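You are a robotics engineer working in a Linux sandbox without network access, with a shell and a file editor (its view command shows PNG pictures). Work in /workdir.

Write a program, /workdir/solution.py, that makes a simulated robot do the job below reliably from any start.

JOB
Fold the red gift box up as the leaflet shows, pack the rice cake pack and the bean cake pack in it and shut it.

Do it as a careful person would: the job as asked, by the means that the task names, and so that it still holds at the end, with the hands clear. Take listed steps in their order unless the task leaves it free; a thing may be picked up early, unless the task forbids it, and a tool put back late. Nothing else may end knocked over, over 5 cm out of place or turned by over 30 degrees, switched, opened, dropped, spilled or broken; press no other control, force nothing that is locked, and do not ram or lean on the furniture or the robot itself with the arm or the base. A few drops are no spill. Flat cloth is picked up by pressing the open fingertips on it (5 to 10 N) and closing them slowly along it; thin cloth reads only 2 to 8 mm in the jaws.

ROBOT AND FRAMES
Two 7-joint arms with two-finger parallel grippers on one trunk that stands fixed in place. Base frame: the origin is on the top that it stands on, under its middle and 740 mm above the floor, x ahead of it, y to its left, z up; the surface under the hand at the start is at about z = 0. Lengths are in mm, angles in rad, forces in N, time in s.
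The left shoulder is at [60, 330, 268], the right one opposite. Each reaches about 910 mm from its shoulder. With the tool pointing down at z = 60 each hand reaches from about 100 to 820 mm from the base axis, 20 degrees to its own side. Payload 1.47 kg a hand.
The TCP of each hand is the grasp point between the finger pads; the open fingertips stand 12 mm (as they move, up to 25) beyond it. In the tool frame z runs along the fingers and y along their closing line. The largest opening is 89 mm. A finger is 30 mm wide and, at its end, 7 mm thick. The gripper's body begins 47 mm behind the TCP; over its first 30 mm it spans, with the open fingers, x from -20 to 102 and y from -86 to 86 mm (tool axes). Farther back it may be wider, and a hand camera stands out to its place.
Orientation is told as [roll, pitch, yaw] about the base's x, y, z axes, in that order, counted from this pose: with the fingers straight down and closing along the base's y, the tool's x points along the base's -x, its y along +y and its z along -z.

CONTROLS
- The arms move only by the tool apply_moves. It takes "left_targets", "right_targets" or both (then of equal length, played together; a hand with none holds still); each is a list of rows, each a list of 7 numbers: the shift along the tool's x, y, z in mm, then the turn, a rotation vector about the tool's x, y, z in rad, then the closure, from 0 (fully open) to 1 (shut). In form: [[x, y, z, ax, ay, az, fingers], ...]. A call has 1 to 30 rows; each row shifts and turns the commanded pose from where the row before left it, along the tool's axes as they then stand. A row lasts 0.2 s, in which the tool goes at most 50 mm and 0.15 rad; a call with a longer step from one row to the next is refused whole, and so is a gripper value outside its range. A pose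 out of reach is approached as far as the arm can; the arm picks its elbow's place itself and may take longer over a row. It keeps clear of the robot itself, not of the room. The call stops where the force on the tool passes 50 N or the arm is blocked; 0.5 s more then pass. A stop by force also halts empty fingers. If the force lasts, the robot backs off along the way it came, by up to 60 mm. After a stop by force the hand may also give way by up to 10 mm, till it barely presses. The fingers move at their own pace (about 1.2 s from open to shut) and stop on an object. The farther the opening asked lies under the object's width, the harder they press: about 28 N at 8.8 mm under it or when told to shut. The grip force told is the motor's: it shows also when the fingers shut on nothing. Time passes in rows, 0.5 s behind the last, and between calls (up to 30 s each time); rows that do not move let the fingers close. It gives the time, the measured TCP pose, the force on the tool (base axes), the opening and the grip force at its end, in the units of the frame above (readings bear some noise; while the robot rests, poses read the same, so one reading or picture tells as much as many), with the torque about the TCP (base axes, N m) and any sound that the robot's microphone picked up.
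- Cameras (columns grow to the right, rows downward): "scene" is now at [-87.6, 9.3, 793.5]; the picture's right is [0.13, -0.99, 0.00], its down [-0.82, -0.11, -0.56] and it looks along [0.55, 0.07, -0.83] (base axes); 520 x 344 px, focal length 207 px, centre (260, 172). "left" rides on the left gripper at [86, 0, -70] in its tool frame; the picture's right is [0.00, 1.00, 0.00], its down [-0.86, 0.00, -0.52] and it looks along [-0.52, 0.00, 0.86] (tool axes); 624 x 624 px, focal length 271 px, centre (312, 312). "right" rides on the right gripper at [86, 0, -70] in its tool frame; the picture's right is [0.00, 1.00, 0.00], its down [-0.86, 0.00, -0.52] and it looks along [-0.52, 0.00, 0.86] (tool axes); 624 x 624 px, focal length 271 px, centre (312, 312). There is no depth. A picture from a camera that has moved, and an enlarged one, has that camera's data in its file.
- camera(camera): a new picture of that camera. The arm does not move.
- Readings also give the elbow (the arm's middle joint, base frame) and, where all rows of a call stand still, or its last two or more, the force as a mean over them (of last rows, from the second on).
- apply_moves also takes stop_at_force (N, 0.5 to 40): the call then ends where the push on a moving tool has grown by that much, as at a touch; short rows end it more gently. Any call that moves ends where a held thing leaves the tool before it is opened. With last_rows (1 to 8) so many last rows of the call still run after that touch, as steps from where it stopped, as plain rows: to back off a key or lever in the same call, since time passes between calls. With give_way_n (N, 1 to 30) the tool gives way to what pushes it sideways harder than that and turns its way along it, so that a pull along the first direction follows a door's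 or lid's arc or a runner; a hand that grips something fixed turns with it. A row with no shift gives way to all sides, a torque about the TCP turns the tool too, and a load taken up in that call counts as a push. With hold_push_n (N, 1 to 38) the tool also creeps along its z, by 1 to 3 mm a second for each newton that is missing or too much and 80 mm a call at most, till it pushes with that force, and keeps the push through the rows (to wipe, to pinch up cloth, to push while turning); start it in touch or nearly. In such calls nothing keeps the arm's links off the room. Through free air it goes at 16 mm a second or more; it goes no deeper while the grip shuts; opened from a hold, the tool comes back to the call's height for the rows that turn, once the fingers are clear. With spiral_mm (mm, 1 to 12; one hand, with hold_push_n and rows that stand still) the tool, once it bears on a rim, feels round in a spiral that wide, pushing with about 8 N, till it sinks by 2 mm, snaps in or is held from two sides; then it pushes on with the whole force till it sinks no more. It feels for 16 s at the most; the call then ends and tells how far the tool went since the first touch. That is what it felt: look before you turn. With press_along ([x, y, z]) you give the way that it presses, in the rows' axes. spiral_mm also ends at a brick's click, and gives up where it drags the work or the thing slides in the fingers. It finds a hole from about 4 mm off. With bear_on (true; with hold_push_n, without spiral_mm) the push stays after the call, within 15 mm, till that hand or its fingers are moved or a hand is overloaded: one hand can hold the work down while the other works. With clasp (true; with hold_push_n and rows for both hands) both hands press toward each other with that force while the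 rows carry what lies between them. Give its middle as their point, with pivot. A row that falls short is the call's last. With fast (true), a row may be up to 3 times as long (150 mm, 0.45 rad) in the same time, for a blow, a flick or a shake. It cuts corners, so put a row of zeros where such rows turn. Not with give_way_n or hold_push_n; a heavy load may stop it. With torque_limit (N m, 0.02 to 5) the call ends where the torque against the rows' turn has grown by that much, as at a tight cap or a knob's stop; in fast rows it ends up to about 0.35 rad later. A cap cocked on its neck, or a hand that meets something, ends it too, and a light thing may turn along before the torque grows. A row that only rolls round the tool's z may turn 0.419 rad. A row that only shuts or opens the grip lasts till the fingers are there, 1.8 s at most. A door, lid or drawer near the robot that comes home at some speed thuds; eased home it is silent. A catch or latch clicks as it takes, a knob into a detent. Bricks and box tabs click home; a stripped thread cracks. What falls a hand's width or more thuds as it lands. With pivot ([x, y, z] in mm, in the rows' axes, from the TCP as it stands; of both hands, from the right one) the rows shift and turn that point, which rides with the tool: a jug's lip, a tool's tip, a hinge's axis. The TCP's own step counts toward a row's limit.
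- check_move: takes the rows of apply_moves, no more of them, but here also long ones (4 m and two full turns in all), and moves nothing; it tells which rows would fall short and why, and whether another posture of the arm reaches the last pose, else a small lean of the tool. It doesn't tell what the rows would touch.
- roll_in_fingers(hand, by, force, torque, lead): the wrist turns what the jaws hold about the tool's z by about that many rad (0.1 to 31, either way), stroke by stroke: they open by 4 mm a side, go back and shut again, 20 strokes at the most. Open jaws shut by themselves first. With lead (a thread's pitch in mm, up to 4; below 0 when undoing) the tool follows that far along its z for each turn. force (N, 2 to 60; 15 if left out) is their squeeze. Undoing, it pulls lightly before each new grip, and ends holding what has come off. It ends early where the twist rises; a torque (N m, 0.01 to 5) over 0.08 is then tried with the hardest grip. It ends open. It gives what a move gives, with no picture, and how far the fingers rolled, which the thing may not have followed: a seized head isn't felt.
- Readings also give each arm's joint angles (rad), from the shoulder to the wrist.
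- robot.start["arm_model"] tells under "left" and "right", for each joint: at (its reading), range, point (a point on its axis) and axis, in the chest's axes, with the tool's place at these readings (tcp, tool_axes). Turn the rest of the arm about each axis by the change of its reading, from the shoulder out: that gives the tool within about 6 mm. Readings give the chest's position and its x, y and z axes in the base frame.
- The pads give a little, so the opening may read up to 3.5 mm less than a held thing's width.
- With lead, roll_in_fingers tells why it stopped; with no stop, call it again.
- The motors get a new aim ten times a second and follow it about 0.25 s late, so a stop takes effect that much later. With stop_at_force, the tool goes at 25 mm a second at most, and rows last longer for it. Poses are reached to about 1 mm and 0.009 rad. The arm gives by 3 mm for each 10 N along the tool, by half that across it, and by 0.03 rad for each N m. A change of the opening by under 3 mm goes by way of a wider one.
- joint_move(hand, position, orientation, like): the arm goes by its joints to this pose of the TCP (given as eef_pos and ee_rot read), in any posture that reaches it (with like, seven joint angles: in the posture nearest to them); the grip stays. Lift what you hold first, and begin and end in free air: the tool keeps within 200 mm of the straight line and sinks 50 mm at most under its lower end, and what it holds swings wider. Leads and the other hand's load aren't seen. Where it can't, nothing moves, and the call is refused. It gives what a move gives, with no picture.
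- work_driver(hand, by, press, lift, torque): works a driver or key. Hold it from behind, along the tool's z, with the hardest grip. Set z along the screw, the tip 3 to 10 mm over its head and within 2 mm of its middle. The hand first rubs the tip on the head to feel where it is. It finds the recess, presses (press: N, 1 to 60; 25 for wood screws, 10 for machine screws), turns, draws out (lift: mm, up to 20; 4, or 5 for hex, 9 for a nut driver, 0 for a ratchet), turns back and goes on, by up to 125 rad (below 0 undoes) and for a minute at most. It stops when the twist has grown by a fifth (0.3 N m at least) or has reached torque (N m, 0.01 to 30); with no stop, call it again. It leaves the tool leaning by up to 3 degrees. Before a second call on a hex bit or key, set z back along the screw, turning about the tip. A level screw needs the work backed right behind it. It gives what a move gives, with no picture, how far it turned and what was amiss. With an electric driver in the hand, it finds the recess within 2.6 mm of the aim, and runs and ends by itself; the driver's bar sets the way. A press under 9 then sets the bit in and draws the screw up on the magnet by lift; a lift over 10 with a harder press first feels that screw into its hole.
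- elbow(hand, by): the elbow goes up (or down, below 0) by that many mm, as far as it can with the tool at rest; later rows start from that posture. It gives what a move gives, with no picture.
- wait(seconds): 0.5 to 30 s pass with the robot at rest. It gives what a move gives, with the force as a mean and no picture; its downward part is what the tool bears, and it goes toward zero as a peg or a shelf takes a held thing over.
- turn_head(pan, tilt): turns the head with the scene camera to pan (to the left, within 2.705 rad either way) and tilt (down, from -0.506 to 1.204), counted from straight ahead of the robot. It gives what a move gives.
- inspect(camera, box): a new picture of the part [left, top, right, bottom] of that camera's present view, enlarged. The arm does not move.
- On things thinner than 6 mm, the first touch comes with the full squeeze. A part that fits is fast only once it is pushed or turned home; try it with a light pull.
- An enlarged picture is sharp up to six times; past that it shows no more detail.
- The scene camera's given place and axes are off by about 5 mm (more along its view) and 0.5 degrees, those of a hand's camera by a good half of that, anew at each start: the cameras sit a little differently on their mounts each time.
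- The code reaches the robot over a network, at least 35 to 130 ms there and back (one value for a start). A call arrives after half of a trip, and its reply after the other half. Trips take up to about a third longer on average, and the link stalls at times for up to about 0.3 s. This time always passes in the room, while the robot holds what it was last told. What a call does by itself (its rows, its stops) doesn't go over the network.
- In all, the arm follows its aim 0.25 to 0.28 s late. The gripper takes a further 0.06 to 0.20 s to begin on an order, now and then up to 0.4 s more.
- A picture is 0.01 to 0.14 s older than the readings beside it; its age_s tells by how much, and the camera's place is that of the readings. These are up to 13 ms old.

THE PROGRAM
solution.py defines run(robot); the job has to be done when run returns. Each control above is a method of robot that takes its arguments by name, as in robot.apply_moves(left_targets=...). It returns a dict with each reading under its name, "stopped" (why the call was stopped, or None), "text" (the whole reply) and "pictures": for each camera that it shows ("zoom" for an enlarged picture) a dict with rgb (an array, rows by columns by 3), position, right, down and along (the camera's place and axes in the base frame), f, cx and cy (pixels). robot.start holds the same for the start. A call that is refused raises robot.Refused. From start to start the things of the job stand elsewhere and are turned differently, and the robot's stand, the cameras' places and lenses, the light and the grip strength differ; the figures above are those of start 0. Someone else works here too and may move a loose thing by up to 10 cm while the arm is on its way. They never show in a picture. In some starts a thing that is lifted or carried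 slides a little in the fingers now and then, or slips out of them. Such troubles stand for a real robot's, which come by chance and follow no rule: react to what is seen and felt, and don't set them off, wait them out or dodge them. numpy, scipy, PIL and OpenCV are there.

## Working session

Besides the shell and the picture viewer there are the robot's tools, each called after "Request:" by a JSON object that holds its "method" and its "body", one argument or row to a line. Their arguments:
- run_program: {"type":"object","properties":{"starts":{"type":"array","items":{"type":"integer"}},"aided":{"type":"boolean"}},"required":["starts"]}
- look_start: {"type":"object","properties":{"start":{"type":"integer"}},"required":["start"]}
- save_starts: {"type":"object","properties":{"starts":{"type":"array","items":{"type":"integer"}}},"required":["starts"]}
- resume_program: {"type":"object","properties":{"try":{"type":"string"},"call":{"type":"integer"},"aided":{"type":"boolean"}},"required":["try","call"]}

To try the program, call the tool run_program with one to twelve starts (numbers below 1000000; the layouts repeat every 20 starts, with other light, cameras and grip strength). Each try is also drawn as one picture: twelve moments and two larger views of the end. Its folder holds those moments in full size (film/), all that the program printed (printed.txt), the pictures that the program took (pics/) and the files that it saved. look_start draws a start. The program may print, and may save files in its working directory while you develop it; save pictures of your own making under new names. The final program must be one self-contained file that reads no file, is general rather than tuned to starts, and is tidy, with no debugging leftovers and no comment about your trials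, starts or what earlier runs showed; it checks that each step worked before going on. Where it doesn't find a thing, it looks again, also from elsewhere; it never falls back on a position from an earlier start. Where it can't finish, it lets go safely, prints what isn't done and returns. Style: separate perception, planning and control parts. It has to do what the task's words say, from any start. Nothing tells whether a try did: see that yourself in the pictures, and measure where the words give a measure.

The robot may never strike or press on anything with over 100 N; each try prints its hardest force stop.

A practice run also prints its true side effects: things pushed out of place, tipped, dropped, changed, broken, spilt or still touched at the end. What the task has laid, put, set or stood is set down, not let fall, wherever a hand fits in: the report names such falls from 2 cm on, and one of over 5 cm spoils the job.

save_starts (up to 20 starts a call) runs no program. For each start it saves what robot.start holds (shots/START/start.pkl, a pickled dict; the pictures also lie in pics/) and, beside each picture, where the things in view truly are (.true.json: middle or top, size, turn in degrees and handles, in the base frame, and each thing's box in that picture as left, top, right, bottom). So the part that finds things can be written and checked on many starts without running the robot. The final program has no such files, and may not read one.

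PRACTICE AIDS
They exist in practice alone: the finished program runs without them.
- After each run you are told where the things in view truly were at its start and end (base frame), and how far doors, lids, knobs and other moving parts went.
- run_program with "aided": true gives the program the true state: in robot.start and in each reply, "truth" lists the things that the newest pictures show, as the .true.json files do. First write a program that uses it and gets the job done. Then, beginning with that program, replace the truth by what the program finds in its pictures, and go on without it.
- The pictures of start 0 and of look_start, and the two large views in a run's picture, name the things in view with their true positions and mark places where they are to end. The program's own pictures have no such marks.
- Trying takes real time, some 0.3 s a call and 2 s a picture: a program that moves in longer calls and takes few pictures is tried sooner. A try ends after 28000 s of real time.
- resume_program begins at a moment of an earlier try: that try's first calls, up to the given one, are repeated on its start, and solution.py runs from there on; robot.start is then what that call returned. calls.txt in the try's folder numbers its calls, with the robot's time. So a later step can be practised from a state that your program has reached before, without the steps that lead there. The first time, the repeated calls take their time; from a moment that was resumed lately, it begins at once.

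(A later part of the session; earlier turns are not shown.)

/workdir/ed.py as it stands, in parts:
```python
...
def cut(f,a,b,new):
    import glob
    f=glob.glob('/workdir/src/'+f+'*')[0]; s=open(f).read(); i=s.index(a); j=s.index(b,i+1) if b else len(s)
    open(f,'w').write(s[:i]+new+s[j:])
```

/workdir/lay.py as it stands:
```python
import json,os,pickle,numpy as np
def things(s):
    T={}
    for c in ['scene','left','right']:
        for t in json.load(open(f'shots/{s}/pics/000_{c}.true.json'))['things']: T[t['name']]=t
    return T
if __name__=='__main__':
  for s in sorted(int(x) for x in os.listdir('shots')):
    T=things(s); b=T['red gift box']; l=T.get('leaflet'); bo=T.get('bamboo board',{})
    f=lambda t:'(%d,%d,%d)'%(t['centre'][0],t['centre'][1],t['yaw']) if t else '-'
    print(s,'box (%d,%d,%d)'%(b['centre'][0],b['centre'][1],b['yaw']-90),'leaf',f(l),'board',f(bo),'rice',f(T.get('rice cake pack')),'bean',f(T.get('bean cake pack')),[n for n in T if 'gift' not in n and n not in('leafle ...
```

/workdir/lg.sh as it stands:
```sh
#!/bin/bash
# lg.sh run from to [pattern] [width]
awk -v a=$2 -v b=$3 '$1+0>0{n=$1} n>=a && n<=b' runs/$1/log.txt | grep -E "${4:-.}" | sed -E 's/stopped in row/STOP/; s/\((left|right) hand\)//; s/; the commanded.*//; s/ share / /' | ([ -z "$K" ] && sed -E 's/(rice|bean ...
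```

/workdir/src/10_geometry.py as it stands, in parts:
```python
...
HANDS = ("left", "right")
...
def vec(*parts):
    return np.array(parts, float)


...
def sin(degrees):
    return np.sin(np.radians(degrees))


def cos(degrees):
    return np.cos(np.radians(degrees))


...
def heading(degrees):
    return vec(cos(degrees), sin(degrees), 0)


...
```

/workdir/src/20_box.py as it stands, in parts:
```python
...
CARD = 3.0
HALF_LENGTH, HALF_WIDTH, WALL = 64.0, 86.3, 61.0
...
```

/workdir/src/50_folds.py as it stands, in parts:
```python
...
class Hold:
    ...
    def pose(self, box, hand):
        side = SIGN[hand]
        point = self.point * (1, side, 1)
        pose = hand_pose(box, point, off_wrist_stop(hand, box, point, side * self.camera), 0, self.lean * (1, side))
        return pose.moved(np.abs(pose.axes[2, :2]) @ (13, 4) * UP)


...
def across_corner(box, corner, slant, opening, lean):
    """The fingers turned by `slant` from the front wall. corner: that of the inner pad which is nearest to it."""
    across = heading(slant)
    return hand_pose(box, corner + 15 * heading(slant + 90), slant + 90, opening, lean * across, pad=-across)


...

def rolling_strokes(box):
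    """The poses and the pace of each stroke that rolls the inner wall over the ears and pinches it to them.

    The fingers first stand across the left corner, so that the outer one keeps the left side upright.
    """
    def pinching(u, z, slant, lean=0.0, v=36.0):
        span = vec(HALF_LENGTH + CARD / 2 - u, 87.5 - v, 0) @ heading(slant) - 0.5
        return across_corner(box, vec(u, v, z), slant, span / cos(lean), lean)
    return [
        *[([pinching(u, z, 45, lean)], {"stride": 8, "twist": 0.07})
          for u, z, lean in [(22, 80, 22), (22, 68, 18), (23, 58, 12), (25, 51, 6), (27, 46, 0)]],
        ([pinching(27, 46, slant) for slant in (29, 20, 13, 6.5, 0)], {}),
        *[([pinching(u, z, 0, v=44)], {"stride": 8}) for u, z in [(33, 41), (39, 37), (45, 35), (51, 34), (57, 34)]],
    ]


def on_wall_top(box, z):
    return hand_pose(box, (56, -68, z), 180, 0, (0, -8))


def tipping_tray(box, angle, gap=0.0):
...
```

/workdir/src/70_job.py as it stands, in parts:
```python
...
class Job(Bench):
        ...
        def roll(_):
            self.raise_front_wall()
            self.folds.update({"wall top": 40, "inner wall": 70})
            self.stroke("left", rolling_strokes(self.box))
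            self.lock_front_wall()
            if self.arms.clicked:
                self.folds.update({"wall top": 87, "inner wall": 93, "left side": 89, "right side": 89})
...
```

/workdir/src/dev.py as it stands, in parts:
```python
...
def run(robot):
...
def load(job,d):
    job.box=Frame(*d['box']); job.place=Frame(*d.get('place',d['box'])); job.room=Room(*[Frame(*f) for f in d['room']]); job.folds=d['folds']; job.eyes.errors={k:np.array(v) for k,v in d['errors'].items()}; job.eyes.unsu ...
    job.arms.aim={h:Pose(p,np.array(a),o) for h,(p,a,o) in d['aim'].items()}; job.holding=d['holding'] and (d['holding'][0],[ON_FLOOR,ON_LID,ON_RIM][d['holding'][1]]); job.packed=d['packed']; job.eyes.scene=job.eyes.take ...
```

```bash
cd /workdir && cat wp.py; export OMP_NUM_THREADS=1 OPENBLAS_NUM_THREADS=1; for r in runs/055_start* runs/050_start*; do echo -n "$r: "; awk '/^STEP 7/{f=1} f' $r/log.txt | grep -E "REFUSED|reach" | cut -c1-110 | head -3 | tr '\n' '|'; grep "^7 " $r/states.txt | sed -E "s/.*'box': \[([^]]*)\].*/\1/" | awk -F, '{printf " box %.0f %.0f %.0f\n",$1,$2,$3}'; echo; done | grep -v '^$'; ls runs/055_start34/film
```

```text
from off import *
from lay import things
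import time
def room(s):
    T=things(s); l=T.get('leaflet') or {4:dict(centre=[275,-100],yaw=180),12:dict(centre=[300,-105],yaw=180)}[s]; r,g=T['rice cake pack'],T['bean cake pack']; c=(np.array(r['centre'])+g['centre'])/2
    return Room(Frame(*l['centre'][:2],wrap(l['yaw']+180)),Frame(*c[:2],r['yaw']),Frame(0,0,-45).shifted(0,485) if s==14 else Frame(0,392,0))
if __name__=='__main__':
  for s in [x for x in range(20) if x!=13]:
    R=room(s); out=[]; T=things(s); b=true_box(T)[0]; un=lambda N,b:N.unmet(R,b.origin[None,:2],vec(b.yaw))[0]
    out.append('%d'%un(FOR_LEFT_SIDE,b)); t=time.time()
    NS=FOR_RIGHT_SIDE,FOR_LEFT_EARS,FOR_FRONT_WALL,FOR_WINGS,FOR_LID
    P=[N.best_place(R) for N in NS]; t=time.time()-t
    out+=['%d,%d,%d:%d'%(*p.origin[:2],p.yaw,un(N,p)) for p,N in zip(P,NS)]
    q=straddling_lid(P[4],73,110); out.append('ear %d c%d'%(np.linalg.norm((P[1].world((-60,110,0))-SHOULDERS['left'])[:2]),over_ridge('right',q.place,q.axes[:,2],R)))
    K=[Frame(*T[n+' cake pack']['centre'][:2],T[n+' cake pack']['yaw']) for n in CAKES]; g=[plan_grasp(k,8,R) for k in K]
    print(s,*out,*['%s%d,%d,%d'%(x.hand[0],x.offset,x.lean,x.roll) if x else 'tow' if plan_tow(k,8,R,[]) else None for x,k in zip(g,K)],sep='|')
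  print(t)
  q=straddling_lid(Frame(408,207,13),73,110); print(over_ridge('right',q.place,q.axes[:,2],room(5)))
  print(len(Arms.way(type('a',(),{'aim':{'right':lid_strokes(P[4],40,0)[-6][0][0]}}),'right',lid_strokes(P[4],40,0)[-5][0])))
runs/055_start20:  box 440 177 -0
runs/055_start21:  box 415 194 5
runs/055_start24:  box 471 167 -6
runs/055_start25:  box 415 155 -3
runs/055_start26:  box 466 158 -7
runs/055_start29:  box 423 186 4
runs/055_start32:  box 454 174 -3
runs/055_start33:  box 422 137 -6
runs/055_start34: REFUSED joint_move it found no way there; nothing moved [429.8140802100612, -14.623261435063903, 218.597191944|REFUSED joint_move it found no way there; nothing moved [190.48472344835557, 150.4432744476921, 221.5088049419|584 722 hover R 241,30,222 w0 F0,1,0 o20 e76 c133u  right hand out of reach, approached as far as the arm can:| box 395 -13 -46
runs/055_start36: 
runs/055_start37: REFUSED joint_move it found no way there; nothing moved [192.78172723225006, 150.74066944710876, 222.392582810| box 454 150 -7
runs/055_start38:  box 425 190 4
runs/050_start20: 
runs/050_start21: 
runs/050_start22:  box 447 183 0
runs/050_start23:  box 452 169 -3
runs/050_start25:  box 411 208 12
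runs/050_start26: 
runs/050_start27:  box 435 192 4
runs/050_start30:  box 438 188 3
runs/050_start31:  box 448 149 -8
runs/050_start34: 
runs/050_start35:  box 452 179 -1
runs/050_start36: 
00_0s.png
01_36s.png
02_61s.png
03_100s.png
04_143s.png
05_180s.png
06_260s.png
07_327s.png
08_448s.png
09_620s.png
10_688s.png
11_799s.png
```

```bash
cd /workdir && grep -nE "^STEP|TROUBLE" runs/055_start36/log.txt; ./lg.sh 055_start36 228 310 . 150
```

```text
1:STEP 0 0 finding the things
22:STEP 1 32 folding the sides up
92:STEP 2 117 folding the ears in
154:STEP 3 200 rolling the front wall over
428:TROUBLE it does not stay as it should
228 271 hover L 425,231,183 w0 F-1,0,0 o8 e6 
229 273 hover L 483,152,142 w0 F0,0,0 o7 e0 
230 275 hover L 483,152,142 w89 F-1,-1,-1 o8 e0 
LOOK err 0.5,-0.0,0.4  0.65 
234 276 prise_up L 485,152,24 w89 F0,0,0 o7 e0 box=329,161,2,y1,t0
235 278 prise_up L 477,153,16 w89 F1,1,2 o7 e0 
236 279 press L 476,154,17 w89 F4,0,0 o7 e0 
237 280 press L 476,154,17 w89 F5,1,0 o7 e0 box=328,161,2,y1,t0
238 280 press L 474,154,17 w89 F5,1,0 o8 e0 box=327,161,2,y2,t0
239 281 press L 474,155,17 w89 F7,1,1 o9 e0 box=326,161,2,y2,t0
240 282 press L 473,156,17 w89 F7,2,0 o8 e0 
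241 283 press L 473,156,17 w89 F7,0,0 o8 e0 
242 283 press L 472,156,17 w89 F9,2,0 o8 e0 box=325,161,2,y2,t0
243 286 prise_up L 446,155,68 w89 F7,1,4 o9 e0 wt=37 iw=18
244 288 prise_up L 470,155,65 w89 F1,0,1 o7 e0 wt=13 iw=3 box=328,162,2,y1,t0
245 290 raise_front_wall L 470,155,66 w0 F-1,0,-1 o7 e0 
246 293 stroke L 540,183,26 w0 F0,0,-1 o7 e-2 
247 294 stroke L 516,181,59 w0 F3,1,1 o7 e-2 wt=30 fw=4 iw=13 box=327,162,2,y2,t0
248 297 stroke L 396,245,98 w82 F2,-1,1 o8 e0 feL=94 feR=90 wt=32 fw=90 box=326,163,2,y2,t0
249 299 stroke L 368,245,81 w82 F0,2,3 o6 e0 feL=96 wt=42 iw=33
LOOK err 0.7,-0.6,0.4 front wall 92/90 0.64 
253 301 stroke L 365,238,84 w73 F3,3,2 o8 e0 feL=93 sL=85 wt=44 box=326,162,2,y2,t0
254 302 stroke L 364,236,77 w71 F1,4,4 o7 e0 feL=94 wt=54
255 303 stroke L 363,235,72 w69 F1,3,5 o7 e0 feL=95 sL=86 wt=66
256 304 stroke L 364,233,69 w66 F1,3,4 o7 e0 wt=68 iw=43 box=327,162,2,y2,t0
257 305 stroke L 364,231,67 w64 F2,5,1 o8 e0 feL=94 sL=88 wt=74 iw=47 box=327,161,2,y2,t0
258 307 stroke L 372,213,71 w38 F3,4,2 o10 e0 sR=91 wt=80 iw=40 box=327,157,2,y1,t0
259 308 stroke L 374,217,68 w33 F2,0,1 o1 e0 feL=93 sL=89 sR=90 wt=87 iw=42 box=327,161,2,y2,t0 STOP 2 : the held thing left the tool
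260 309 stroke L 375,218,67 w32 F-1,-2,4 o4 e0 feL=92 wt=90
261 310 stroke L 378,219,64 w28 F-1,-2,4 o3 e0 feL=91 sL=90 wt=96 iw=45
262 311 stroke L 381,219,62 w21 F0,-1,5 o3 e0 wt=97 iw=57 box=328,161,2,y2,t0
263 313 stroke L 383,219,62 w18 F0,-3,5 o3 e0 feL=90 wt=96 fw=89 iw=64 box=328,161,2,y1,t0
264 314 stroke L 385,219,62 w18 F-5,-2,9 o3 e0 iw=66 box=329,161,2,y1,t0
265 316 let_go R 302,72,45 w49 F0,0,0 o8 e-3 c130f wt=95 box=330,162,2,y1,t0
266 317 rise R 303,71,154 w49 F-1,0,0 o7 e-1 c184u iw=67 box=331,162,2,y1,t0
267 318 lock_front_wall R 384,91,101 w0 F1,0,0 o7 e-3 c152f 
268 320 lock_front_wall R 384,91,88 w0 F0,0,2 o6 e-3 c145f wt=94 iw=68
269 320 press R 384,91,88 w0 F-1,-1,4 o7 e-3 c145f 
270 321 press R 384,91,88 w0 F-1,-2,9 o7 e-3 c144f 
271 322 press R 384,91,88 w0 F-2,-3,12 o6 e-3 c144f 
272 323 press R 384,91,87 w0 F-3,-3,15 o7 e-3 c143f 
273 324 press R 384,91,87 w0 F-3,-2,16 o7 e-3 c143f box=331,162,2,y2,t0
274 324 press R 384,91,87 w0 F-3,-6,21 o6 e-3 c142f 
275 325 press R 384,91,87 w0 F-2,-3,22 o7 e-3 c142f iw=69
276 326 press R 384,91,87 w0 F-1,-2,22 o7 e-3 c141f 
277 327 press R 384,91,87 w0 F-2,-4,24 o7 e-3 c141f 
278 327 press R 384,91,87 w0 F0,-1,24 o7 e-3 c141f 
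279 328 press R 384,91,87 w0 F-2,-2,29 o5 e-3 c140f 
280 329 press R 384,91,87 w0 F-1,-1,28 o5 e-3 c140f wt=93
281 330 press R 384,91,87 w0 F0,-1,29 o5 e-3 c139f 
282 330 press R 384,91,87 w0 F0,-1,32 o5 e-3 c139f 
283 331 press R 384,91,87 w0 F-1,-3,33 o5 e-3 c139f 
284 332 press R 384,91,87 w0 F-2,-2,34 o6 e-3 c138f 
285 333 press R 384,91,87 w0 F-1,-2,34 o5 e-3 c138f 
286 334 press R 384,91,87 w0 F0,-2,36 o5 e-3 c138f 
287 334 press R 384,91,87 w0 F-2,-3,38 o5 e-3 c138f 
288 335 press R 384,91,87 w0 F-1,-1,40 o6 e-3 c137f 
289 336 press R 384,91,87 w0 F0,-2,40 o5 e-3 c137f box=331,163,2,y2,t0
290 337 press R 384,91,87 w0 F-1,-3,41 o6 e-3 c137f 
291 338 press R 384,91,87 w0 F-1,-1,43 o5 e-3 c136f 
292 339 lock_front_wall L 387,220,62 w31 F0,0,0 o41 e0 wt=94 iw=68
293 342 lock_front_wall L 387,220,62 w31 F0,-1,0 o40 e0 wt=96 iw=66 bw=-1
294 343 rise L 385,220,158 w31 F0,0,1 o41 e0 iw=40 box=331,163,2,y2,t1
295 344 rise R 385,91,184 w0 F0,1,0 o0 e-2 c182u feL=89 feR=87 sL=80 sR=79 wt=56 fw=52 bw=0 box=328,161,2,y1,t0
LOOK err 0.9,0.2,0.0 front wall 56/52 0.78 
299 348 rise L 384,220,225 w31 F1,1,1 o0 e0 
300 350 hover L 366,312,225 w31 F1,0,0 o0 e34 
301 351 hover L 366,311,225 w0 F-1,0,0 o0 e33 
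302 352 hover R 299,75,151 w0 F0,0,0 o0 e0 c183u 
303 354 hover R 300,74,150 w60 F0,0,0 o0 e0 c183u 
LOOK err 1.3,0.7,0.0  0.66 
307 356 take_side R 300,75,48 w60 F0,0,0 o0 e0 c136f 
308 358 take_side R 300,74,49 w3 F0,1,0 o0 e0 c135f sR=90 fw=51
309 358 raise_front_wall R 300,75,48 w3 F-2,-4,9 o0 e-1 c136f box=328,162,2,y1,t0
310 360 hover L 425,232,182 w0 F0,1,-1 o9 e5 box=329,162,2,y1,t0
```

```bash
cd /workdir && cat > fw.py <<'E'
import sys,re
for r in sys.argv[1:]:
    st={}; on=False; out=[]; last=None
    for l in open(f'runs/{r}/log.txt'):
        if l.startswith('STEP 3'): on=True
        if l.startswith('STEP 4'): break
        for k,v in re.findall(r'(\w+)=(\S+)',l): st[k]=v
        if not on: continue
        p=l.split()
        if l.startswith('LOOK') and 'front wall' in l: out.append('\n  L'+p[5]); 
        elif len(p)>2 and p[0].isdigit():
            if p[2]=='stroke' and out: out.append('%s/%s%s'%(st['wt'],st['iw'],'!' if 'left the tool' in l else ''))
            if 'click' in l: out.append('CLICK(%s %s %s/%s)'%(p[2],p[6],st['wt'],st['iw']))
    print(r,*out)
E
python3 fw.py $(cd runs; ls -d 055_*)
```

```text
055_start20 
  L92/90 40/36 50/37 62/38 62/50 62/61 65/57! 64/56 64/66! 68/66 66/80 64/94! 61/92 60/107! 60/108 62/118 CLICK(press F-2,-3,30 80/100) 
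  L91/90
055_start21 
  L92/90 41/35 52/36 65/36 64/49 62/58! 62/60 64/58! 64/58 67/64! 67/66 68/80 68/97 67/105 68/112 CLICK(press F-2,-3,20 80/100) 
  L91/90
055_start24 
  L92/90 39/38 49/38 62/38 62/51 62/60 64/65 64/70! 64/70 64/83 64/94 66/104 67/113 CLICK(press F-2,-4,21 80/100) 
  L91/90
055_start25 
  L91/90 32/45 39/50 50/53 54/60 55/68 51/72 46/88! 46/89 44/98 47/108 51/114 55/122 CLICK(press F-2,-3,22 80/100) 
  L91/90
055_start26 
  L92/90 40/37 50/39 61/40 59/53 58/64 60/61! 60/61 60/72! 60/71 60/84 60/95 61/107 62/117 CLICK(press F-4,-4,24 80/100) 
  L91/90
055_start29 
  L92/90 39/38 50/38! 51/38 61/40 58/55 57/67 57/64 56/80 56/92 56/108 55/113 58/121 CLICK(press F-2,-1,32 80/100) 
  L91/90
055_start32 
  L91/90 32/45 38/50 47/56 56/58 55/68 53/74! 53/70! 53/70 51/80! 51/81 50/93 49/102 51/112 54/121 CLICK(press F-1,0,24 80/101) 
  L92/90
055_start33 
  L91/90 37/40 46/42 58/44 63/50 62/60 65/58! 65/57 64/68 66/79 65/91 67/101 68/112 CLICK(press F-3,-4,20 80/100) 
  L91/90
055_start34 
  L91/90 37/39 47/41 60/41 63/50 63/59 64/59! 64/58 65/70! 64/71 64/84! 62/84 60/99 63/113 61/118 CLICK(press F-2,-2,24 80/101) 
  L91/90
055_start36 
  L92/90 44/33 54/33 66/33 68/43 74/47 80/40 87/42! 90/42 96/45 97/57 96/64 96/66 
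  L56/52 56/40 52/38 
  L87/83 51/38 50/41 44/59 42/72 43/80 67/55 78/59! 77/58 82/64 88/70 90/74 87/78 
  L56/52 56/48 49/45 
  L87/83 48/44 50/45 36/65 26/80 54/62! 56/67 62/62 66/71! 67/71 70/78! 70/78 73/84 76/94 76/95 
  L90/89 52/57 45/52 
  L86/83 44/51 44/51 32/72 46/63! 42/74 49/74! 50/75 59/65 60/76! 61/76 63/85 66/94 70/99 71/103 
  L91/90
055_start37 
  L92/90 34/43 40/48 50/52 58/55 57/64 57/64 55/77 55/90 54/100 55/110 57/120 CLICK(press F-2,-2,23 80/100) 
  L91/90
055_start38 
  L91/90 31/45 38/50 47/56 56/60 54/69 50/80 49/81! 49/85 48/96 48/106 50/114 54/122 CLICK(press F0,-1,24 80/100) 
  L91/90
```

```bash
cd /workdir && cat > fw2.py <<'E'
import sys,re,numpy as np
for r in sys.argv[1:]:
    st={}; on=False; out=[]; k=0
    for l in open(f'runs/{r}/log.txt'):
        if l.startswith('STEP 3'): on=True
        if l.startswith('STEP 4') or (on and 'lock_front' in l): break
        for a,v in re.findall(r'(\w+)=(\S+)',l): st[a]=v
        if not on: continue
        p=l.split()
        if len(p)>2 and p[0].isdigit() and p[2] in('stroke','prise_up') and 'left the tool' not in l:
            k+=1
            if k not in (3,4,6,7,8,9,11,13,14,15): continue
            b=st['box'].split(','); y=np.radians(float(b[3][1:])); d=np.array(list(map(float,p[4].split(','))))-[float(b[0]),float(b[1]),0]
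            u,v=d[0]*np.cos(y)+d[1]*np.sin(y),-d[0]*np.sin(y)+d[1]*np.cos(y)
            out.append('%s/%s'%(st['wt'],st['iw'])+(' (%.0f,%.0f,%.0f)'%(u,v,d[2]) if k in(7,8,13,14) else ''))
    print(r[:3]+r[9:],*out)
E
python3 fw2.py $(cd runs; ls -d 055_* 050_*) 
```

```text
05020 37/16 12/1 57/98 56/109 (155,-11,23) 56/120 (150,-11,17) 54/104
05021
05022 38/17 14/3
05023 32/19 10/3
05025 38/16 13/2
05026 37/18 13/3 59/96 55/102 (154,-10,27) 59/118 (148,-10,17) 56/102
05027 34/17 11/2
05030 35/18 12/3
05031 37/17 13/2
05034 35/17 12/2
05035 36/17 12/2
05036
05520 36/19 13/4 28/13 30/13 (76,81,98) 39/36 (47,81,81) 40/36 62/38 62/61 (39,69,67) 64/56 (46,56,71) 68/66
05521 38/17 13/2 30/11 32/12 (75,80,98) 40/34 (47,82,81) 41/35 65/36 62/60 (40,70,67) 64/58 (47,56,70) 67/66
05524 36/17 12/1 29/11 31/12 (76,79,98) 38/35 (48,80,82) 39/38 62/38 62/60 (41,67,68) 64/65 (49,53,71) 64/70
05525 35/17 11/1 28/11 31/12 (75,81,99) 30/44 (47,82,81) 32/45 50/53 55/68 (39,69,67) 51/72 (47,55,71) 46/89
05526 35/17 11/2 28/12 31/13 (73,79,98) 40/34 (46,81,82) 40/37 61/40 58/64 (40,68,67) 60/61 (47,55,72) 60/71
05529 38/17 13/2 29/11 32/12 (74,78,98) 38/36 (47,80,81) 39/38 61/40 57/67 (41,67,68) 57/64 (47,52,72) 56/80
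05532 36/15 12/0 30/10 34/12 (74,81,96) 29/44 (50,81,82) 32/45 47/56 55/68 (40,69,67) 53/70 (45,54,71) 51/81
05533 38/16 13/1 30/11 33/11 (73,80,99) 36/39 (46,81,81) 37/40 58/44 62/60 (40,68,66) 65/57 (45,54,70) 64/68
05534 37/17 12/2 30/11 32/12 (74,81,98) 36/37 (47,81,82) 37/39 60/41 63/59 (41,68,68) 64/58 (46,52,70) 64/71
05536 37/18 13/3 30/13 32/13 (73,80,98) 42/33 (45,80,81) 44/33 66/33 74/47 (39,69,67) 80/40 (46,55,71) 90/42
05537 38/16 13/1 30/10 33/11 (73,80,99) 32/42 (48,82,81) 34/43 50/52 57/64 (39,70,68) 57/64 (45,56,72) 55/77
05538 37/17 13/3 29/11 31/12 (77,78,97) 29/45 (50,79,80) 31/45 47/56 54/69 (41,67,67) 50/80 (49,54,72) 49/85
```

```bash
cd /workdir && ./lg.sh 055_start36 380 500 "stroke|lock|rise|LOOK|=" 130 | tail -42
```

```text
405 463 stroke L 384,222,60 w22 F-1,-2,0 o8 e0 feL=90 sL=88 wt=73 fw=89 iw=84
406 464 stroke L 386,222,60 w14 F-1,-2,3 o7 e0 wt=76 iw=94
407 466 stroke L 388,222,60 w14 F-5,-3,5 o7 e0 iw=95 box=329,165,2,y1,t0
408 468 let_go R 302,78,49 w50 F0,0,0 o2 e0 c135f sR=88 box=331,165,2,y1,t0
409 469 rise R 301,78,157 w50 F0,1,0 o3 e0 c183u box=332,165,2,y1,t0
410 470 lock_front_wall R 386,93,101 w0 F0,0,0 o3 e0 c157f wt=75 iw=96 box=331,165,2,y1,t0
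411 472 lock_front_wall R 386,92,90 w0 F-2,0,3 o2 e-1 c150f 
412 472 press R 386,92,90 w0 F-2,-2,6 o1 e-1 c149f box=332,165,2,y1,t0
434 490 lock_front_wall L 390,222,59 w30 F0,0,1 o39 e0 wt=76 iw=95
435 490 press R 386,92,89 w0 F1,-1,41 o0 e0 c142f wt=77 iw=94
436 493 lock_front_wall R 386,92,89 w0 F1,-2,39 o0 e0 c142f wt=78 iw=92
437 494 rise L 389,222,155 w30 F0,0,0 o39 e0 
438 496 rise R 386,92,181 w0 F1,0,-1 o0 e0 c180u box=331,164,2,y1,t0
LOOK err 0.6,-0.4,-0.0 front wall 90/89 0.83 
442 498 rise L 388,222,224 w30 F0,0,0 o0 e0 
LOOK err 0.1,0.1,0.1  0.74 
451 509 take_side R 303,77,47 w3 F0,0,-1 o0 e0 c137f feL=88 feR=87 sL=80 sR=90 wt=52 fw=52 iw=57 box=330,164,2,y1,t0
452 509 raise_front_wall R 304,78,47 w3 F-1,-2,8 o0 e0 c138f feR=88 box=331,165,2,y1,t0
453 511 hover L 427,236,183 w0 F0,0,0 o7 e5 feR=87
LOOK err 0.4,-0.2,0.3  0.52 
460 519 stroke L 424,232,125 w81 F0,0,0 o7 e0 
461 522 stroke L 376,232,78 w82 F2,2,1 o7 e0 feL=100 feR=89 sL=81 wt=45 fw=83 iw=52
LOOK err -0.3,0.1,0.4 front wall 86/83 0.63 
465 524 stroke L 370,241,83 w72 F2,1,0 o8 e0 feL=90 feR=90 sL=82 wt=44 fw=87 iw=51 box=329,166,2,y2,t0
466 526 stroke L 370,240,77 w71 F2,3,3 o8 e0 feL=91 feR=89 sL=81 fw=85 box=329,165,2,y2,t0
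467 527 stroke L 368,239,72 w68 F0,4,8 o7 e0 feL=93 feR=90 sL=82 wt=32 fw=88 iw=72
468 528 stroke L 369,237,69 w79 F0,1,0 o1 e0 feL=89 feR=89 sL=83 wt=46 fw=86 iw=63 STOP 2 : the held thing left the tool
469 529 stroke L 370,237,69 w66 F0,2,4 o4 e0 wt=42 fw=87 iw=74 box=330,165,2,y1,t0
470 530 stroke L 370,236,68 w63 F0,1,1 o1 e0 feR=90 sL=84 wt=49 fw=88 box=330,164,2,y1,t0 STOP 2 : the held thing left the tool
471 531 stroke L 369,235,67 w64 F1,4,1 o4 e0 feL=90 wt=50 iw=75 box=331,164,2,y1,t0
472 533 stroke L 376,216,71 w38 F2,2,2 o5 e0 feL=92 sL=86 wt=59 fw=89 iw=65 box=330,163,2,y1,t0
473 534 stroke L 379,224,66 w32 F1,0,2 o2 e0 feL=90 wt=60 fw=88 iw=76 box=329,166,2,y1,t0 STOP 2 : the held thing left the tool
474 535 stroke L 379,224,66 w32 F1,-2,1 o3 e0 wt=61
475 536 stroke L 382,224,63 w26 F-1,0,3 o3 e0 feL=89 sL=87 wt=63 iw=85
476 537 stroke L 385,225,61 w20 F-1,-2,2 o3 e0 feL=90 wt=66 fw=89 iw=94
477 538 stroke L 388,225,59 w15 F-1,-3,0 o4 e0 sL=88 wt=70 iw=99 box=330,166,2,y1,t0
478 540 stroke L 390,224,59 w12 F-2,-2,0 o2 e0 wt=71 fw=90 iw=103 box=332,166,2,y1,t0
479 541 let_go R 303,78,45 w50 F0,0,0 o0 e0 c136f sR=88 iw=104
480 543 rise R 302,77,151 w50 F0,-1,0 o0 e0 c183u wt=70
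481 544 lock_front_wall R 390,95,100 w0 F0,0,0 o0 e-1 c156f iw=105
482 545 lock_front_wall R 390,95,90 w0 F-1,-2,5 o0 e-1 c151f 
494 555 press R 389,95,90 w0 F-1,-2,28 o0 e0 c147f iw=106
```

```bash
cd /workdir && cat build.py; cat ed.py
```

```text
#!/usr/bin/env python3
"""build.py            -> final;  build.py "body" [run step] -> dev (state of that run's step loaded first; prints call number to resume at)"""
import sys,glob,pickle,textwrap
s=''.join(open(f).read().strip('\n')+'\n\n\n' for f in sorted(glob.glob('/workdir/src/[0-8]*.py')))
if len(sys.argv)>1:
    s+=open('/workdir/src/dev.py').read()+'ARM_MODEL='+repr(pickle.load(open('/workdir/shots/0/start.pkl','rb'))['arm_model'])+'\n'
    body=textwrap.dedent(sys.argv[1]).strip('\n')
    if len(sys.argv)>2:
        l=[l.split(' ',2) for l in open(glob.glob(f'/workdir/runs/{sys.argv[2]}')[0]+'/states.txt') if l.startswith(sys.argv[3]+' ')][0]
        body='load(job,%s)\n'%l[2].strip()+body; print('resume at call',l[1])
    s+='def body(spy,arms,eyes,job,steps):\n'+textwrap.indent(body,'    ')+'\n'
else: s+=open('/workdir/src/90_run.py').read()
compile(s,'solution.py','exec')
open('/workdir/solution.py','w').write(s)
def sub(f,a,b,n=1):
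    import glob
    f=glob.glob('/workdir/src/'+f+'*')[0]; s=open(f).read()
    assert s.count(a)>=1,('missing',f,a); assert n!=1 or s.count(a)==1,('many',f,a)
    open(f,'w').write(s.replace(a,b))
def cut(f,a,b,new):
    import glob
    f=glob.glob('/workdir/src/'+f+'*')[0]; s=open(f).read(); i=s.index(a); j=s.index(b,i+1) if b else len(s)
    open(f,'w').write(s[:i]+new+s[j:])
```

```bash
cd /workdir && python3 - <<'E'
s=open('build.py').read()
a=s.index("        l=[l.split"); b=s.index("    s+='def body")
s=s[:a]+'''        L=[]
        for r in sys.argv[2].split(','):
            l=[l.split(' ',2) for l in open(glob.glob(f'/workdir/runs/{r}')[0]+'/states.txt') if l.startswith(sys.argv[3]+' ')][0]
            L.append(l[2].strip()); print(r,'resume at call',l[1])
        body='load(job,min([%s],key=lambda d:sum(np.linalg.norm(arms.pose(h).place-d["aim"][h][0]) for h in HANDS)))\\n'%','.join(L)+body
'''+s[b:]
open('build.py','w').write(s)
from ed import *
cut('50','def rolling_strokes','def on_wall_top','''def rolling_strokes(box):
    """The poses and the pace of each stroke that rolls the inner wall over the ears and pinches it to them.

    The fingers first stand across the left corner, so that the outer one keeps the left side upright.
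    The inner one keeps sliding towards the crease, which holds the wall top up and the tabs off the floor.
    """
    def pinching(angle, radius, slant=0.0, lean=0.0, v=36.0):
        corner = vec(60, v, 66) + radius * vec(cos(angle), 0, sin(angle))
        span = (vec(HALF_LENGTH + CARD / 2, 87.5, 0) - corner) @ heading(slant) - 0.5
        return across_corner(box, corner, slant, span / cos(lean), lean)
    return [
        *[([pinching(angle, radius, 45, lean)], {"stride": 8, "twist": 0.07})
          for angle, radius, lean in [(161, 44, 22), (177, 42, 18), (192, 40, 12), (203, 38, 6), (211, 36, 0)]],
        ([pinching(211, 33 + slant / 15, slant) for slant in (29, 20, 13, 6.5, 0)], {}),
        *[([pinching(angle, radius, v=44)], {"stride": 8})
          for angle, radius in [(223, 31.5), (234, 30), (244, 28.5), (254, 27), (264, 26)]],
    ]


''')
E
./build.py "steps(3,4)" 055_start36,055_start21,055_start38 3
```

```text
055_start36 resume at call 200
055_start21 resume at call 202
055_start38 resume at call 194
```

Request:
{"method": "resume_program", "body": {
  "try": "055_start36",
  "call": 200,
  "aided": true
}}

```text
start 36: the program ran to its end; ended at 565 s after 303 calls; force stops 0; side effects: none; picture: runs/056_start36/film.png
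truly, at the start (base frame, mm): red gift box middle [293.0, 151.0, 2.0], turned 82.0 degrees; rice cake pack middle [643.0, 46.0, 17.0], turned 3.0 degrees; red gift box inside top [291.0, 151.0, 3.0], turned 82.0 degrees; bean cake pack middle [638.0, 146.0, 17.0], turned 3.0 degrees; leaflet middle [315.0, -101.0, 133.0], turned 178.0 degrees; red gift box right front ear middle [399.0, 254.0, 2.0], turned to -0.0 degrees (shut 90.0, open 0.0); red gift box left front ear middle [366.0, 23.0, 2.0], turned to -0.0 degrees (shut 90.0, open 0.0); red gift box right side middle [309.0, 267.0, 2.0], turned to -0.0 degrees (shut 90.0, open 0.0); red gift box left side middle [276.0, 35.0, 2.0], turned to -0.0 degrees (shut 90.0, open 0.0); red gift box wall top middle [420.0, 133.0, 2.0], turned to -0.0 degrees (shut 90.0, open 0.0); red gift box front wall middle [387.0, 138.0, 2.0], turned to -0.0 degrees (shut 90.0, open 0.0); red gift box inner wall middle [453.0, 128.0, 2.0], turned to -0.0 degrees (shut 90.0, open 0.0); red gift box right back ear middle [220.0, 280.0, 2.0], turned to 0.0 degrees (shut 90.0, open 0.0); red gift box left back ear middle [187.0, 48.0, 2.0], turned to 0.0 degrees (shut 90.0, open 0.0); red gift box back wall middle [199.0, 164.0, 2.0], turned to -0.0 degrees (shut 90.0, open 0.0); bamboo board middle [640.0, 96.0, 6.0], turned 3.0 degrees
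truly, at the end (base frame, mm): red gift box middle [330.0, 169.0, 2.0], turned 92.0 degrees; rice cake pack middle [643.0, 46.0, 17.0], turned 3.0 degrees; red gift box inside top [328.0, 169.0, 3.0], turned 92.0 degrees; bean cake pack middle [638.0, 146.0, 17.0], turned 3.0 degrees; red gift box inner wall middle [402.0, 171.0, 69.0], turned to 46.8 degrees (shut 90.0, open 0.0); red gift box right front ear middle [389.0, 233.0, 37.0], turned to 88.6 degrees (shut 90.0, open 0.0); red gift box wall top middle [430.0, 172.0, 53.0], turned to 56.5 degrees (shut 90.0, open 0.0); red gift box right side middle [327.0, 261.0, 32.0], turned to 80.0 degrees (shut 90.0, open 0.0); red gift box front wall middle [413.0, 171.0, 26.0], turned to 51.8 degrees (shut 90.0, open 0.0); red gift box left front ear middle [393.0, 107.0, 37.0], turned to 87.3 degrees (shut 90.0, open 0.0); red gift box left side middle [332.0, 77.0, 32.0], turned to 79.1 degrees (shut 90.0, open 0.0); red gift box right back ear middle [267.0, 230.0, 37.0], turned to 88.3 degrees (shut 90.0, open 0.0); red gift box left back ear middle [269.0, 104.0, 37.0], turned to 87.5 degrees (shut 90.0, open 0.0); red gift box back wall middle [235.0, 166.0, 2.0], turned to 0.0 degrees (shut 90.0, open 0.0); leaflet middle [315.0, -101.0, 133.0], turned 178.0 degrees; red gift box lid middle [145.0, 164.0, 2.0], turned to -0.0 degrees (shut 90.0, open 0.0)
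truly, parts that move: red gift box right front ear turns from 90 (shut) to 0 (open) degrees: -0 at the start, -6.7 to 159.3 on the way, 88.6 at the end; red gift box left front ear turns from 90 (shut) to 0 (open) degrees: -0 at the start, -4.2 to 155.4 on the way, 87.3 at the end; red gift box right side turns from 90 (shut) to 0 (open) degrees: -0 at the start, -0 to 138.1 on the way, 80 at the end; red gift box left side turns from 90 (shut) to 0 (open) degrees: -0 at the start, -0 to 136.8 on the way, 79.1 at the end; red gift box wall top turns from 90 (shut) to 0 (open) degrees: -0 at the start, -0 to 97.3 on the way, 56.5 at the end; red gift box front wall turns from 90 (shut) to 0 (open) degrees: -0 at the start, -0 to 90.4 on the way, 51.8 at the end; red gift box inner wall turns from 90 (shut) to 0 (open) degrees: -0 at the start, -0 to 80.9 on the way, 46.8 at the end; red gift box right back ear turns from 90 (shut) to 0 (open) degrees: 0 at the start, -6.7 to 160.8 on the way, 88.3 at the end
FAILED 303 303:it does not stay as it should
```

Request:
{"method": "resume_program", "body": {
  "try": "055_start38",
  "call": 194,
  "aided": true
}}

```text
start 38: the program ran to its end; ended at 333 s after 80 calls; force stops 0; side effects: none; picture: runs/057_start38/film.png
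truly, at the start (base frame, mm): red gift box middle [299.0, 174.0, 2.0], turned 87.0 degrees; rice cake pack middle [720.0, 129.0, 17.0], turned 138.0 degrees; red gift box inside top [297.0, 174.0, 3.0], turned 87.0 degrees; bean cake pack middle [653.0, 54.0, 17.0], turned 138.0 degrees; leaflet middle [308.0, -96.0, 133.0], turned -178.0 degrees; red gift box right front ear middle [394.0, 286.0, 2.0], turned to -0.0 degrees (shut 90.0, open 0.0); red gift box right side middle [304.0, 291.0, 2.0], turned to -0.0 degrees (shut 90.0, open 0.0); red gift box left front ear middle [383.0, 52.0, 2.0], turned to -0.0 degrees (shut 90.0, open 0.0); red gift box wall top middle [427.0, 167.0, 2.0], turned to -0.0 degrees (shut 90.0, open 0.0); red gift box inner wall middle [460.0, 166.0, 2.0], turned to -0.0 degrees (shut 90.0, open 0.0); red gift box front wall middle [393.0, 169.0, 2.0], turned to -0.0 degrees (shut 90.0, open 0.0); red gift box left side middle [293.0, 57.0, 2.0], turned to -0.0 degrees (shut 90.0, open 0.0); red gift box right back ear middle [214.0, 295.0, 2.0], turned to 0.0 degrees (shut 90.0, open 0.0); red gift box left back ear middle [203.0, 61.0, 2.0], turned to 0.0 degrees (shut 90.0, open 0.0); red gift box back wall middle [204.0, 178.0, 2.0], turned to -0.0 degrees (shut 90.0, open 0.0); red gift box right lid wing middle [117.0, 287.0, 2.0], turned to 0.0 degrees (shut 90.0, open 0.0)
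truly, at the end (base frame, mm): red gift box middle [382.0, 203.0, 2.0], turned 92.0 degrees; rice cake pack middle [720.0, 129.0, 17.0], turned 138.0 degrees; red gift box inside top [380.0, 203.0, 3.0], turned 92.0 degrees; bean cake pack middle [653.0, 54.0, 17.0], turned 138.0 degrees; red gift box wall top middle [443.0, 205.0, 63.0], turned to 88.5 degrees (shut 90.0, open 0.0); red gift box inner wall middle [439.0, 204.0, 33.0], turned to 90.8 degrees (shut 90.0, open 0.0); red gift box front wall middle [446.0, 205.0, 32.0], turned to 89.5 degrees (shut 90.0, open 0.0); red gift box right side middle [379.0, 290.0, 32.0], turned to 89.2 degrees (shut 90.0, open 0.0); red gift box left front ear middle [444.0, 147.0, 32.0], turned to 89.6 degrees (shut 90.0, open 0.0); red gift box left side middle [384.0, 116.0, 32.0], turned to 89.2 degrees (shut 90.0, open 0.0); red gift box right back ear middle [319.0, 258.0, 32.0], turned to 88.8 degrees (shut 90.0, open 0.0); red gift box left back ear middle [322.0, 144.0, 32.0], turned to 88.1 degrees (shut 90.0, open 0.0); red gift box back wall middle [287.0, 200.0, 2.0], turned to -0.0 degrees (shut 90.0, open 0.0); leaflet middle [308.0, -96.0, 133.0], turned -178.0 degrees; red gift box lid middle [198.0, 197.0, 2.0], turned to 0.0 degrees (shut 90.0, open 0.0); red gift box right lid wing middle [192.0, 301.0, 2.0], turned to 0.0 degrees (shut 90.0, open 0.0)
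truly, parts that move: red gift box right front ear turns from 90 (shut) to 0 (open) degrees: -0 at the start, -8 to 159.5 on the way, 89.6 at the end; red gift box right side turns from 90 (shut) to 0 (open) degrees: -0 at the start, -0 to 138.8 on the way, 89.2 at the end; red gift box left front ear turns from 90 (shut) to 0 (open) degrees: -0 at the start, -4.8 to 155.4 on the way, 89.6 at the end; red gift box wall top turns from 90 (shut) to 0 (open) degrees: -0 at the start, -0 to 89.7 on the way, 88.5 at the end; red gift box inner wall turns from 90 (shut) to 0 (open) degrees: -0 at the start, -0 to 123.1 on the way, 90.8 at the end; red gift box front wall turns from 90 (shut) to 0 (open) degrees: -0 at the start, -0 to 90.4 on the way, 89.5 at the end; red gift box left side turns from 90 (shut) to 0 (open) degrees: -0 at the start, -0 to 137.1 on the way, 89.2 at the end; red gift box right back ear turns from 90 (shut) to 0 (open) degrees: 0 at the start, -8 to 158.6 on the way, 88.8 at the end
DONE 80
```

```bash
cd /workdir; python3 fw.py 056_start36 057_start38; ./lg.sh 056_start36 46 68 . 150;  ./lg.sh 057_start38 0 200 "stroke" 150
```

```text
056_start36 
  L92/90 43/32 53/33 65/34 67/44 71/51 75/44 82/47 92/48 97/54 97/63 96/65 
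  L57/52 56/38 52/37 
  L87/84 51/36 50/45 42/62 56/59 59/64 73/49 78/55 85/60 91/65 92/71 90/74 
  L56/52 56/43 51/41 
  L86/83 50/40 49/45 38/68 51/66 52/72 70/54 76/59 81/66 86/70 88/77 87/78 
  L56/52 56/45 50/43 
  L86/82 49/42 48/46 37/68 50/67 58/66 68/54 72/61 78/67 83/73 87/78 85/80 
  L56/52
057_start38 
  L91/90 32/44 38/50 43/60 49/65 52/73 47/77 45/87 44/96! 43/99 43/107 43/114 46/123 CLICK(press F-2,-3,28 80/100) 
  L91/90
46 290 raise_front_wall L 471,156,65 w0 F0,0,0 o7 e0 
47 293 stroke L 540,184,26 w0 F-1,1,1 o7 e-2 
48 294 stroke L 516,183,59 w0 F4,0,1 o7 e-2 fw=4 wt=30 iw=12
49 297 stroke L 396,245,98 w82 F1,-1,1 o6 e0 feR=90 fw=90 feL=94 wt=32 box=326,162,2,y3,t0
50 299 stroke L 368,245,80 w83 F1,1,3 o6 e0 feL=96 wt=42 iw=33
LOOK err -0.0,0.1,-0.2 front wall 92/90 0.64 
54 301 stroke L 362,237,84 w76 F4,2,3 o7 e0 sL=85 feL=93 wt=43 iw=32 box=325,162,2,y3,t0
55 302 stroke L 360,237,76 w74 F2,3,4 o8 e0 feL=94 wt=53 iw=33 box=326,162,2,y3,t0
56 303 stroke L 361,236,71 w70 F1,3,5 o8 e0 sL=86 feL=95 wt=65 iw=34 box=326,162,2,y2,t0
57 304 stroke L 363,233,68 w66 F1,4,3 o8 e0 wt=67 iw=44 box=327,161,2,y2,t0
58 305 stroke L 364,231,68 w62 F2,6,2 o8 e0 sL=87 feL=94 wt=71 iw=51 box=328,160,2,y1,t1
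59 307 stroke L 374,213,75 w34 F3,4,3 o12 e0 sR=91 sL=88 wt=75 iw=44 box=327,156,2,y2,t0
60 308 stroke L 376,218,72 w29 F2,-2,6 o7 e0 sR=90 feL=93 wt=82 iw=47 box=327,160,2,y2,t0
61 310 stroke L 379,218,69 w24 F2,0,6 o7 e0 sL=89 feL=92 wt=92 iw=48
62 311 stroke L 381,219,68 w20 F1,-2,6 o7 e0 sL=90 wt=97 iw=54
63 312 stroke L 383,219,67 w16 F0,-2,5 o7 e0 feL=91 iw=63
64 314 stroke L 385,219,67 w16 F-2,-1,8 o7 e0 fw=89 feL=90 wt=96 iw=65 box=328,160,2,y2,t0
65 316 let_go R 302,73,47 w49 F0,0,0 o6 e-2 c133f iw=66
66 317 rise R 302,74,155 w49 F0,0,1 o6 e-1 c184u box=328,161,2,y2,t0
67 319 lock_front_wall R 385,90,101 w0 F0,0,-1 o6 e-3 c152f 
68 320 lock_front_wall R 384,90,89 w0 F-1,0,2 o4 e-3 c145f 
30 279 stroke L 597,225,25 w0 F0,0,0 o8 e-3 
31 281 stroke L 572,225,58 w0 F3,0,0 o7 e-2 fw=4 wt=29 iw=12 box=382,205,2,y2,t0
32 284 stroke L 452,288,97 w82 F2,-1,2 o7 e-1 feR=90 fw=90 feL=95 wt=32 box=381,206,2,y3,t0
33 286 stroke L 425,288,81 w82 F0,1,3 o9 e-1 wt=29 iw=45
37 288 stroke L 419,280,83 w76 F3,2,2 o8 e0 sL=84 feL=92 wt=32 iw=44
38 290 stroke L 418,279,75 w74 F1,3,4 o7 e0 wt=38 iw=50
39 291 stroke L 418,278,70 w70 F0,5,6 o7 e0 feL=93 wt=43 iw=60 box=382,206,2,y3,t0
40 292 stroke L 420,277,68 w66 F1,5,2 o9 e0 feL=94 wt=49 iw=65 box=383,205,2,y2,t0
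41 293 stroke L 422,274,69 w62 F2,4,2 o9 e0 sL=85 feL=93 wt=52 iw=73 box=383,204,3,y2,t1
42 295 stroke L 432,257,75 w33 F4,5,2 o11 e0 sR=91 sL=84 feL=94 wt=47 iw=77 box=385,199,2,y1,t0
43 296 stroke L 434,260,72 w29 F0,-3,8 o8 e0 sR=90 feL=93 wt=45 iw=87 box=384,203,2,y2,t0
44 297 stroke L 435,262,70 w26 F1,1,1 o0 e0 fw=89 sL=85 feL=90 wt=44 iw=96 box=383,203,2,y2,t0 STOP 1 : the held thing left the tool
45 298 stroke L 436,262,70 w26 F1,-2,6 o11 e0 wt=43 iw=99 box=384,203,2,y2,t0
46 299 stroke L 438,262,69 w21 F-1,-2,5 o12 e0 sL=86 iw=107 box=384,204,2,y2,t0
47 301 stroke L 440,262,68 w18 F-2,0,7 o11 e0 fw=90 iw=114 box=385,204,2,y2,t0
48 302 stroke L 442,263,67 w13 F-1,-1,2 o11 e0 sL=87 wt=46 iw=123
```

```bash
cd /workdir && ./build.py "
job.box=eyes.find_blank(); job.room=eyes.find_room(job.box)
b=job.box
job.hold('right',ON_FLOOR)
for name,P in (('tip',lambda u,z:hand_pose(b,(u,60,z),0,0)),('pad',lambda u,z:hand_pose(b,(u,60,z),0,60,(0,25),pad=V))):
    job.hover('left',P(110,30),100); arms.move('left',P(110,8)); arms.press('left',-6*UP,slack=9)
    o=[]
    for i in range(8):
        arms.move('left',arms.aim['left'].moved(b.axes@(4*U))); f=arms.force('left')@b.axes; o.append('%.1f/%.1f'%(-f[0],f[2]))
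    print(name,*o); job.rise('left')
arms.grip('left',0); print(arms.reading['left_grasp_force'])
job.back_off()
"
```

```text
(no output)
```

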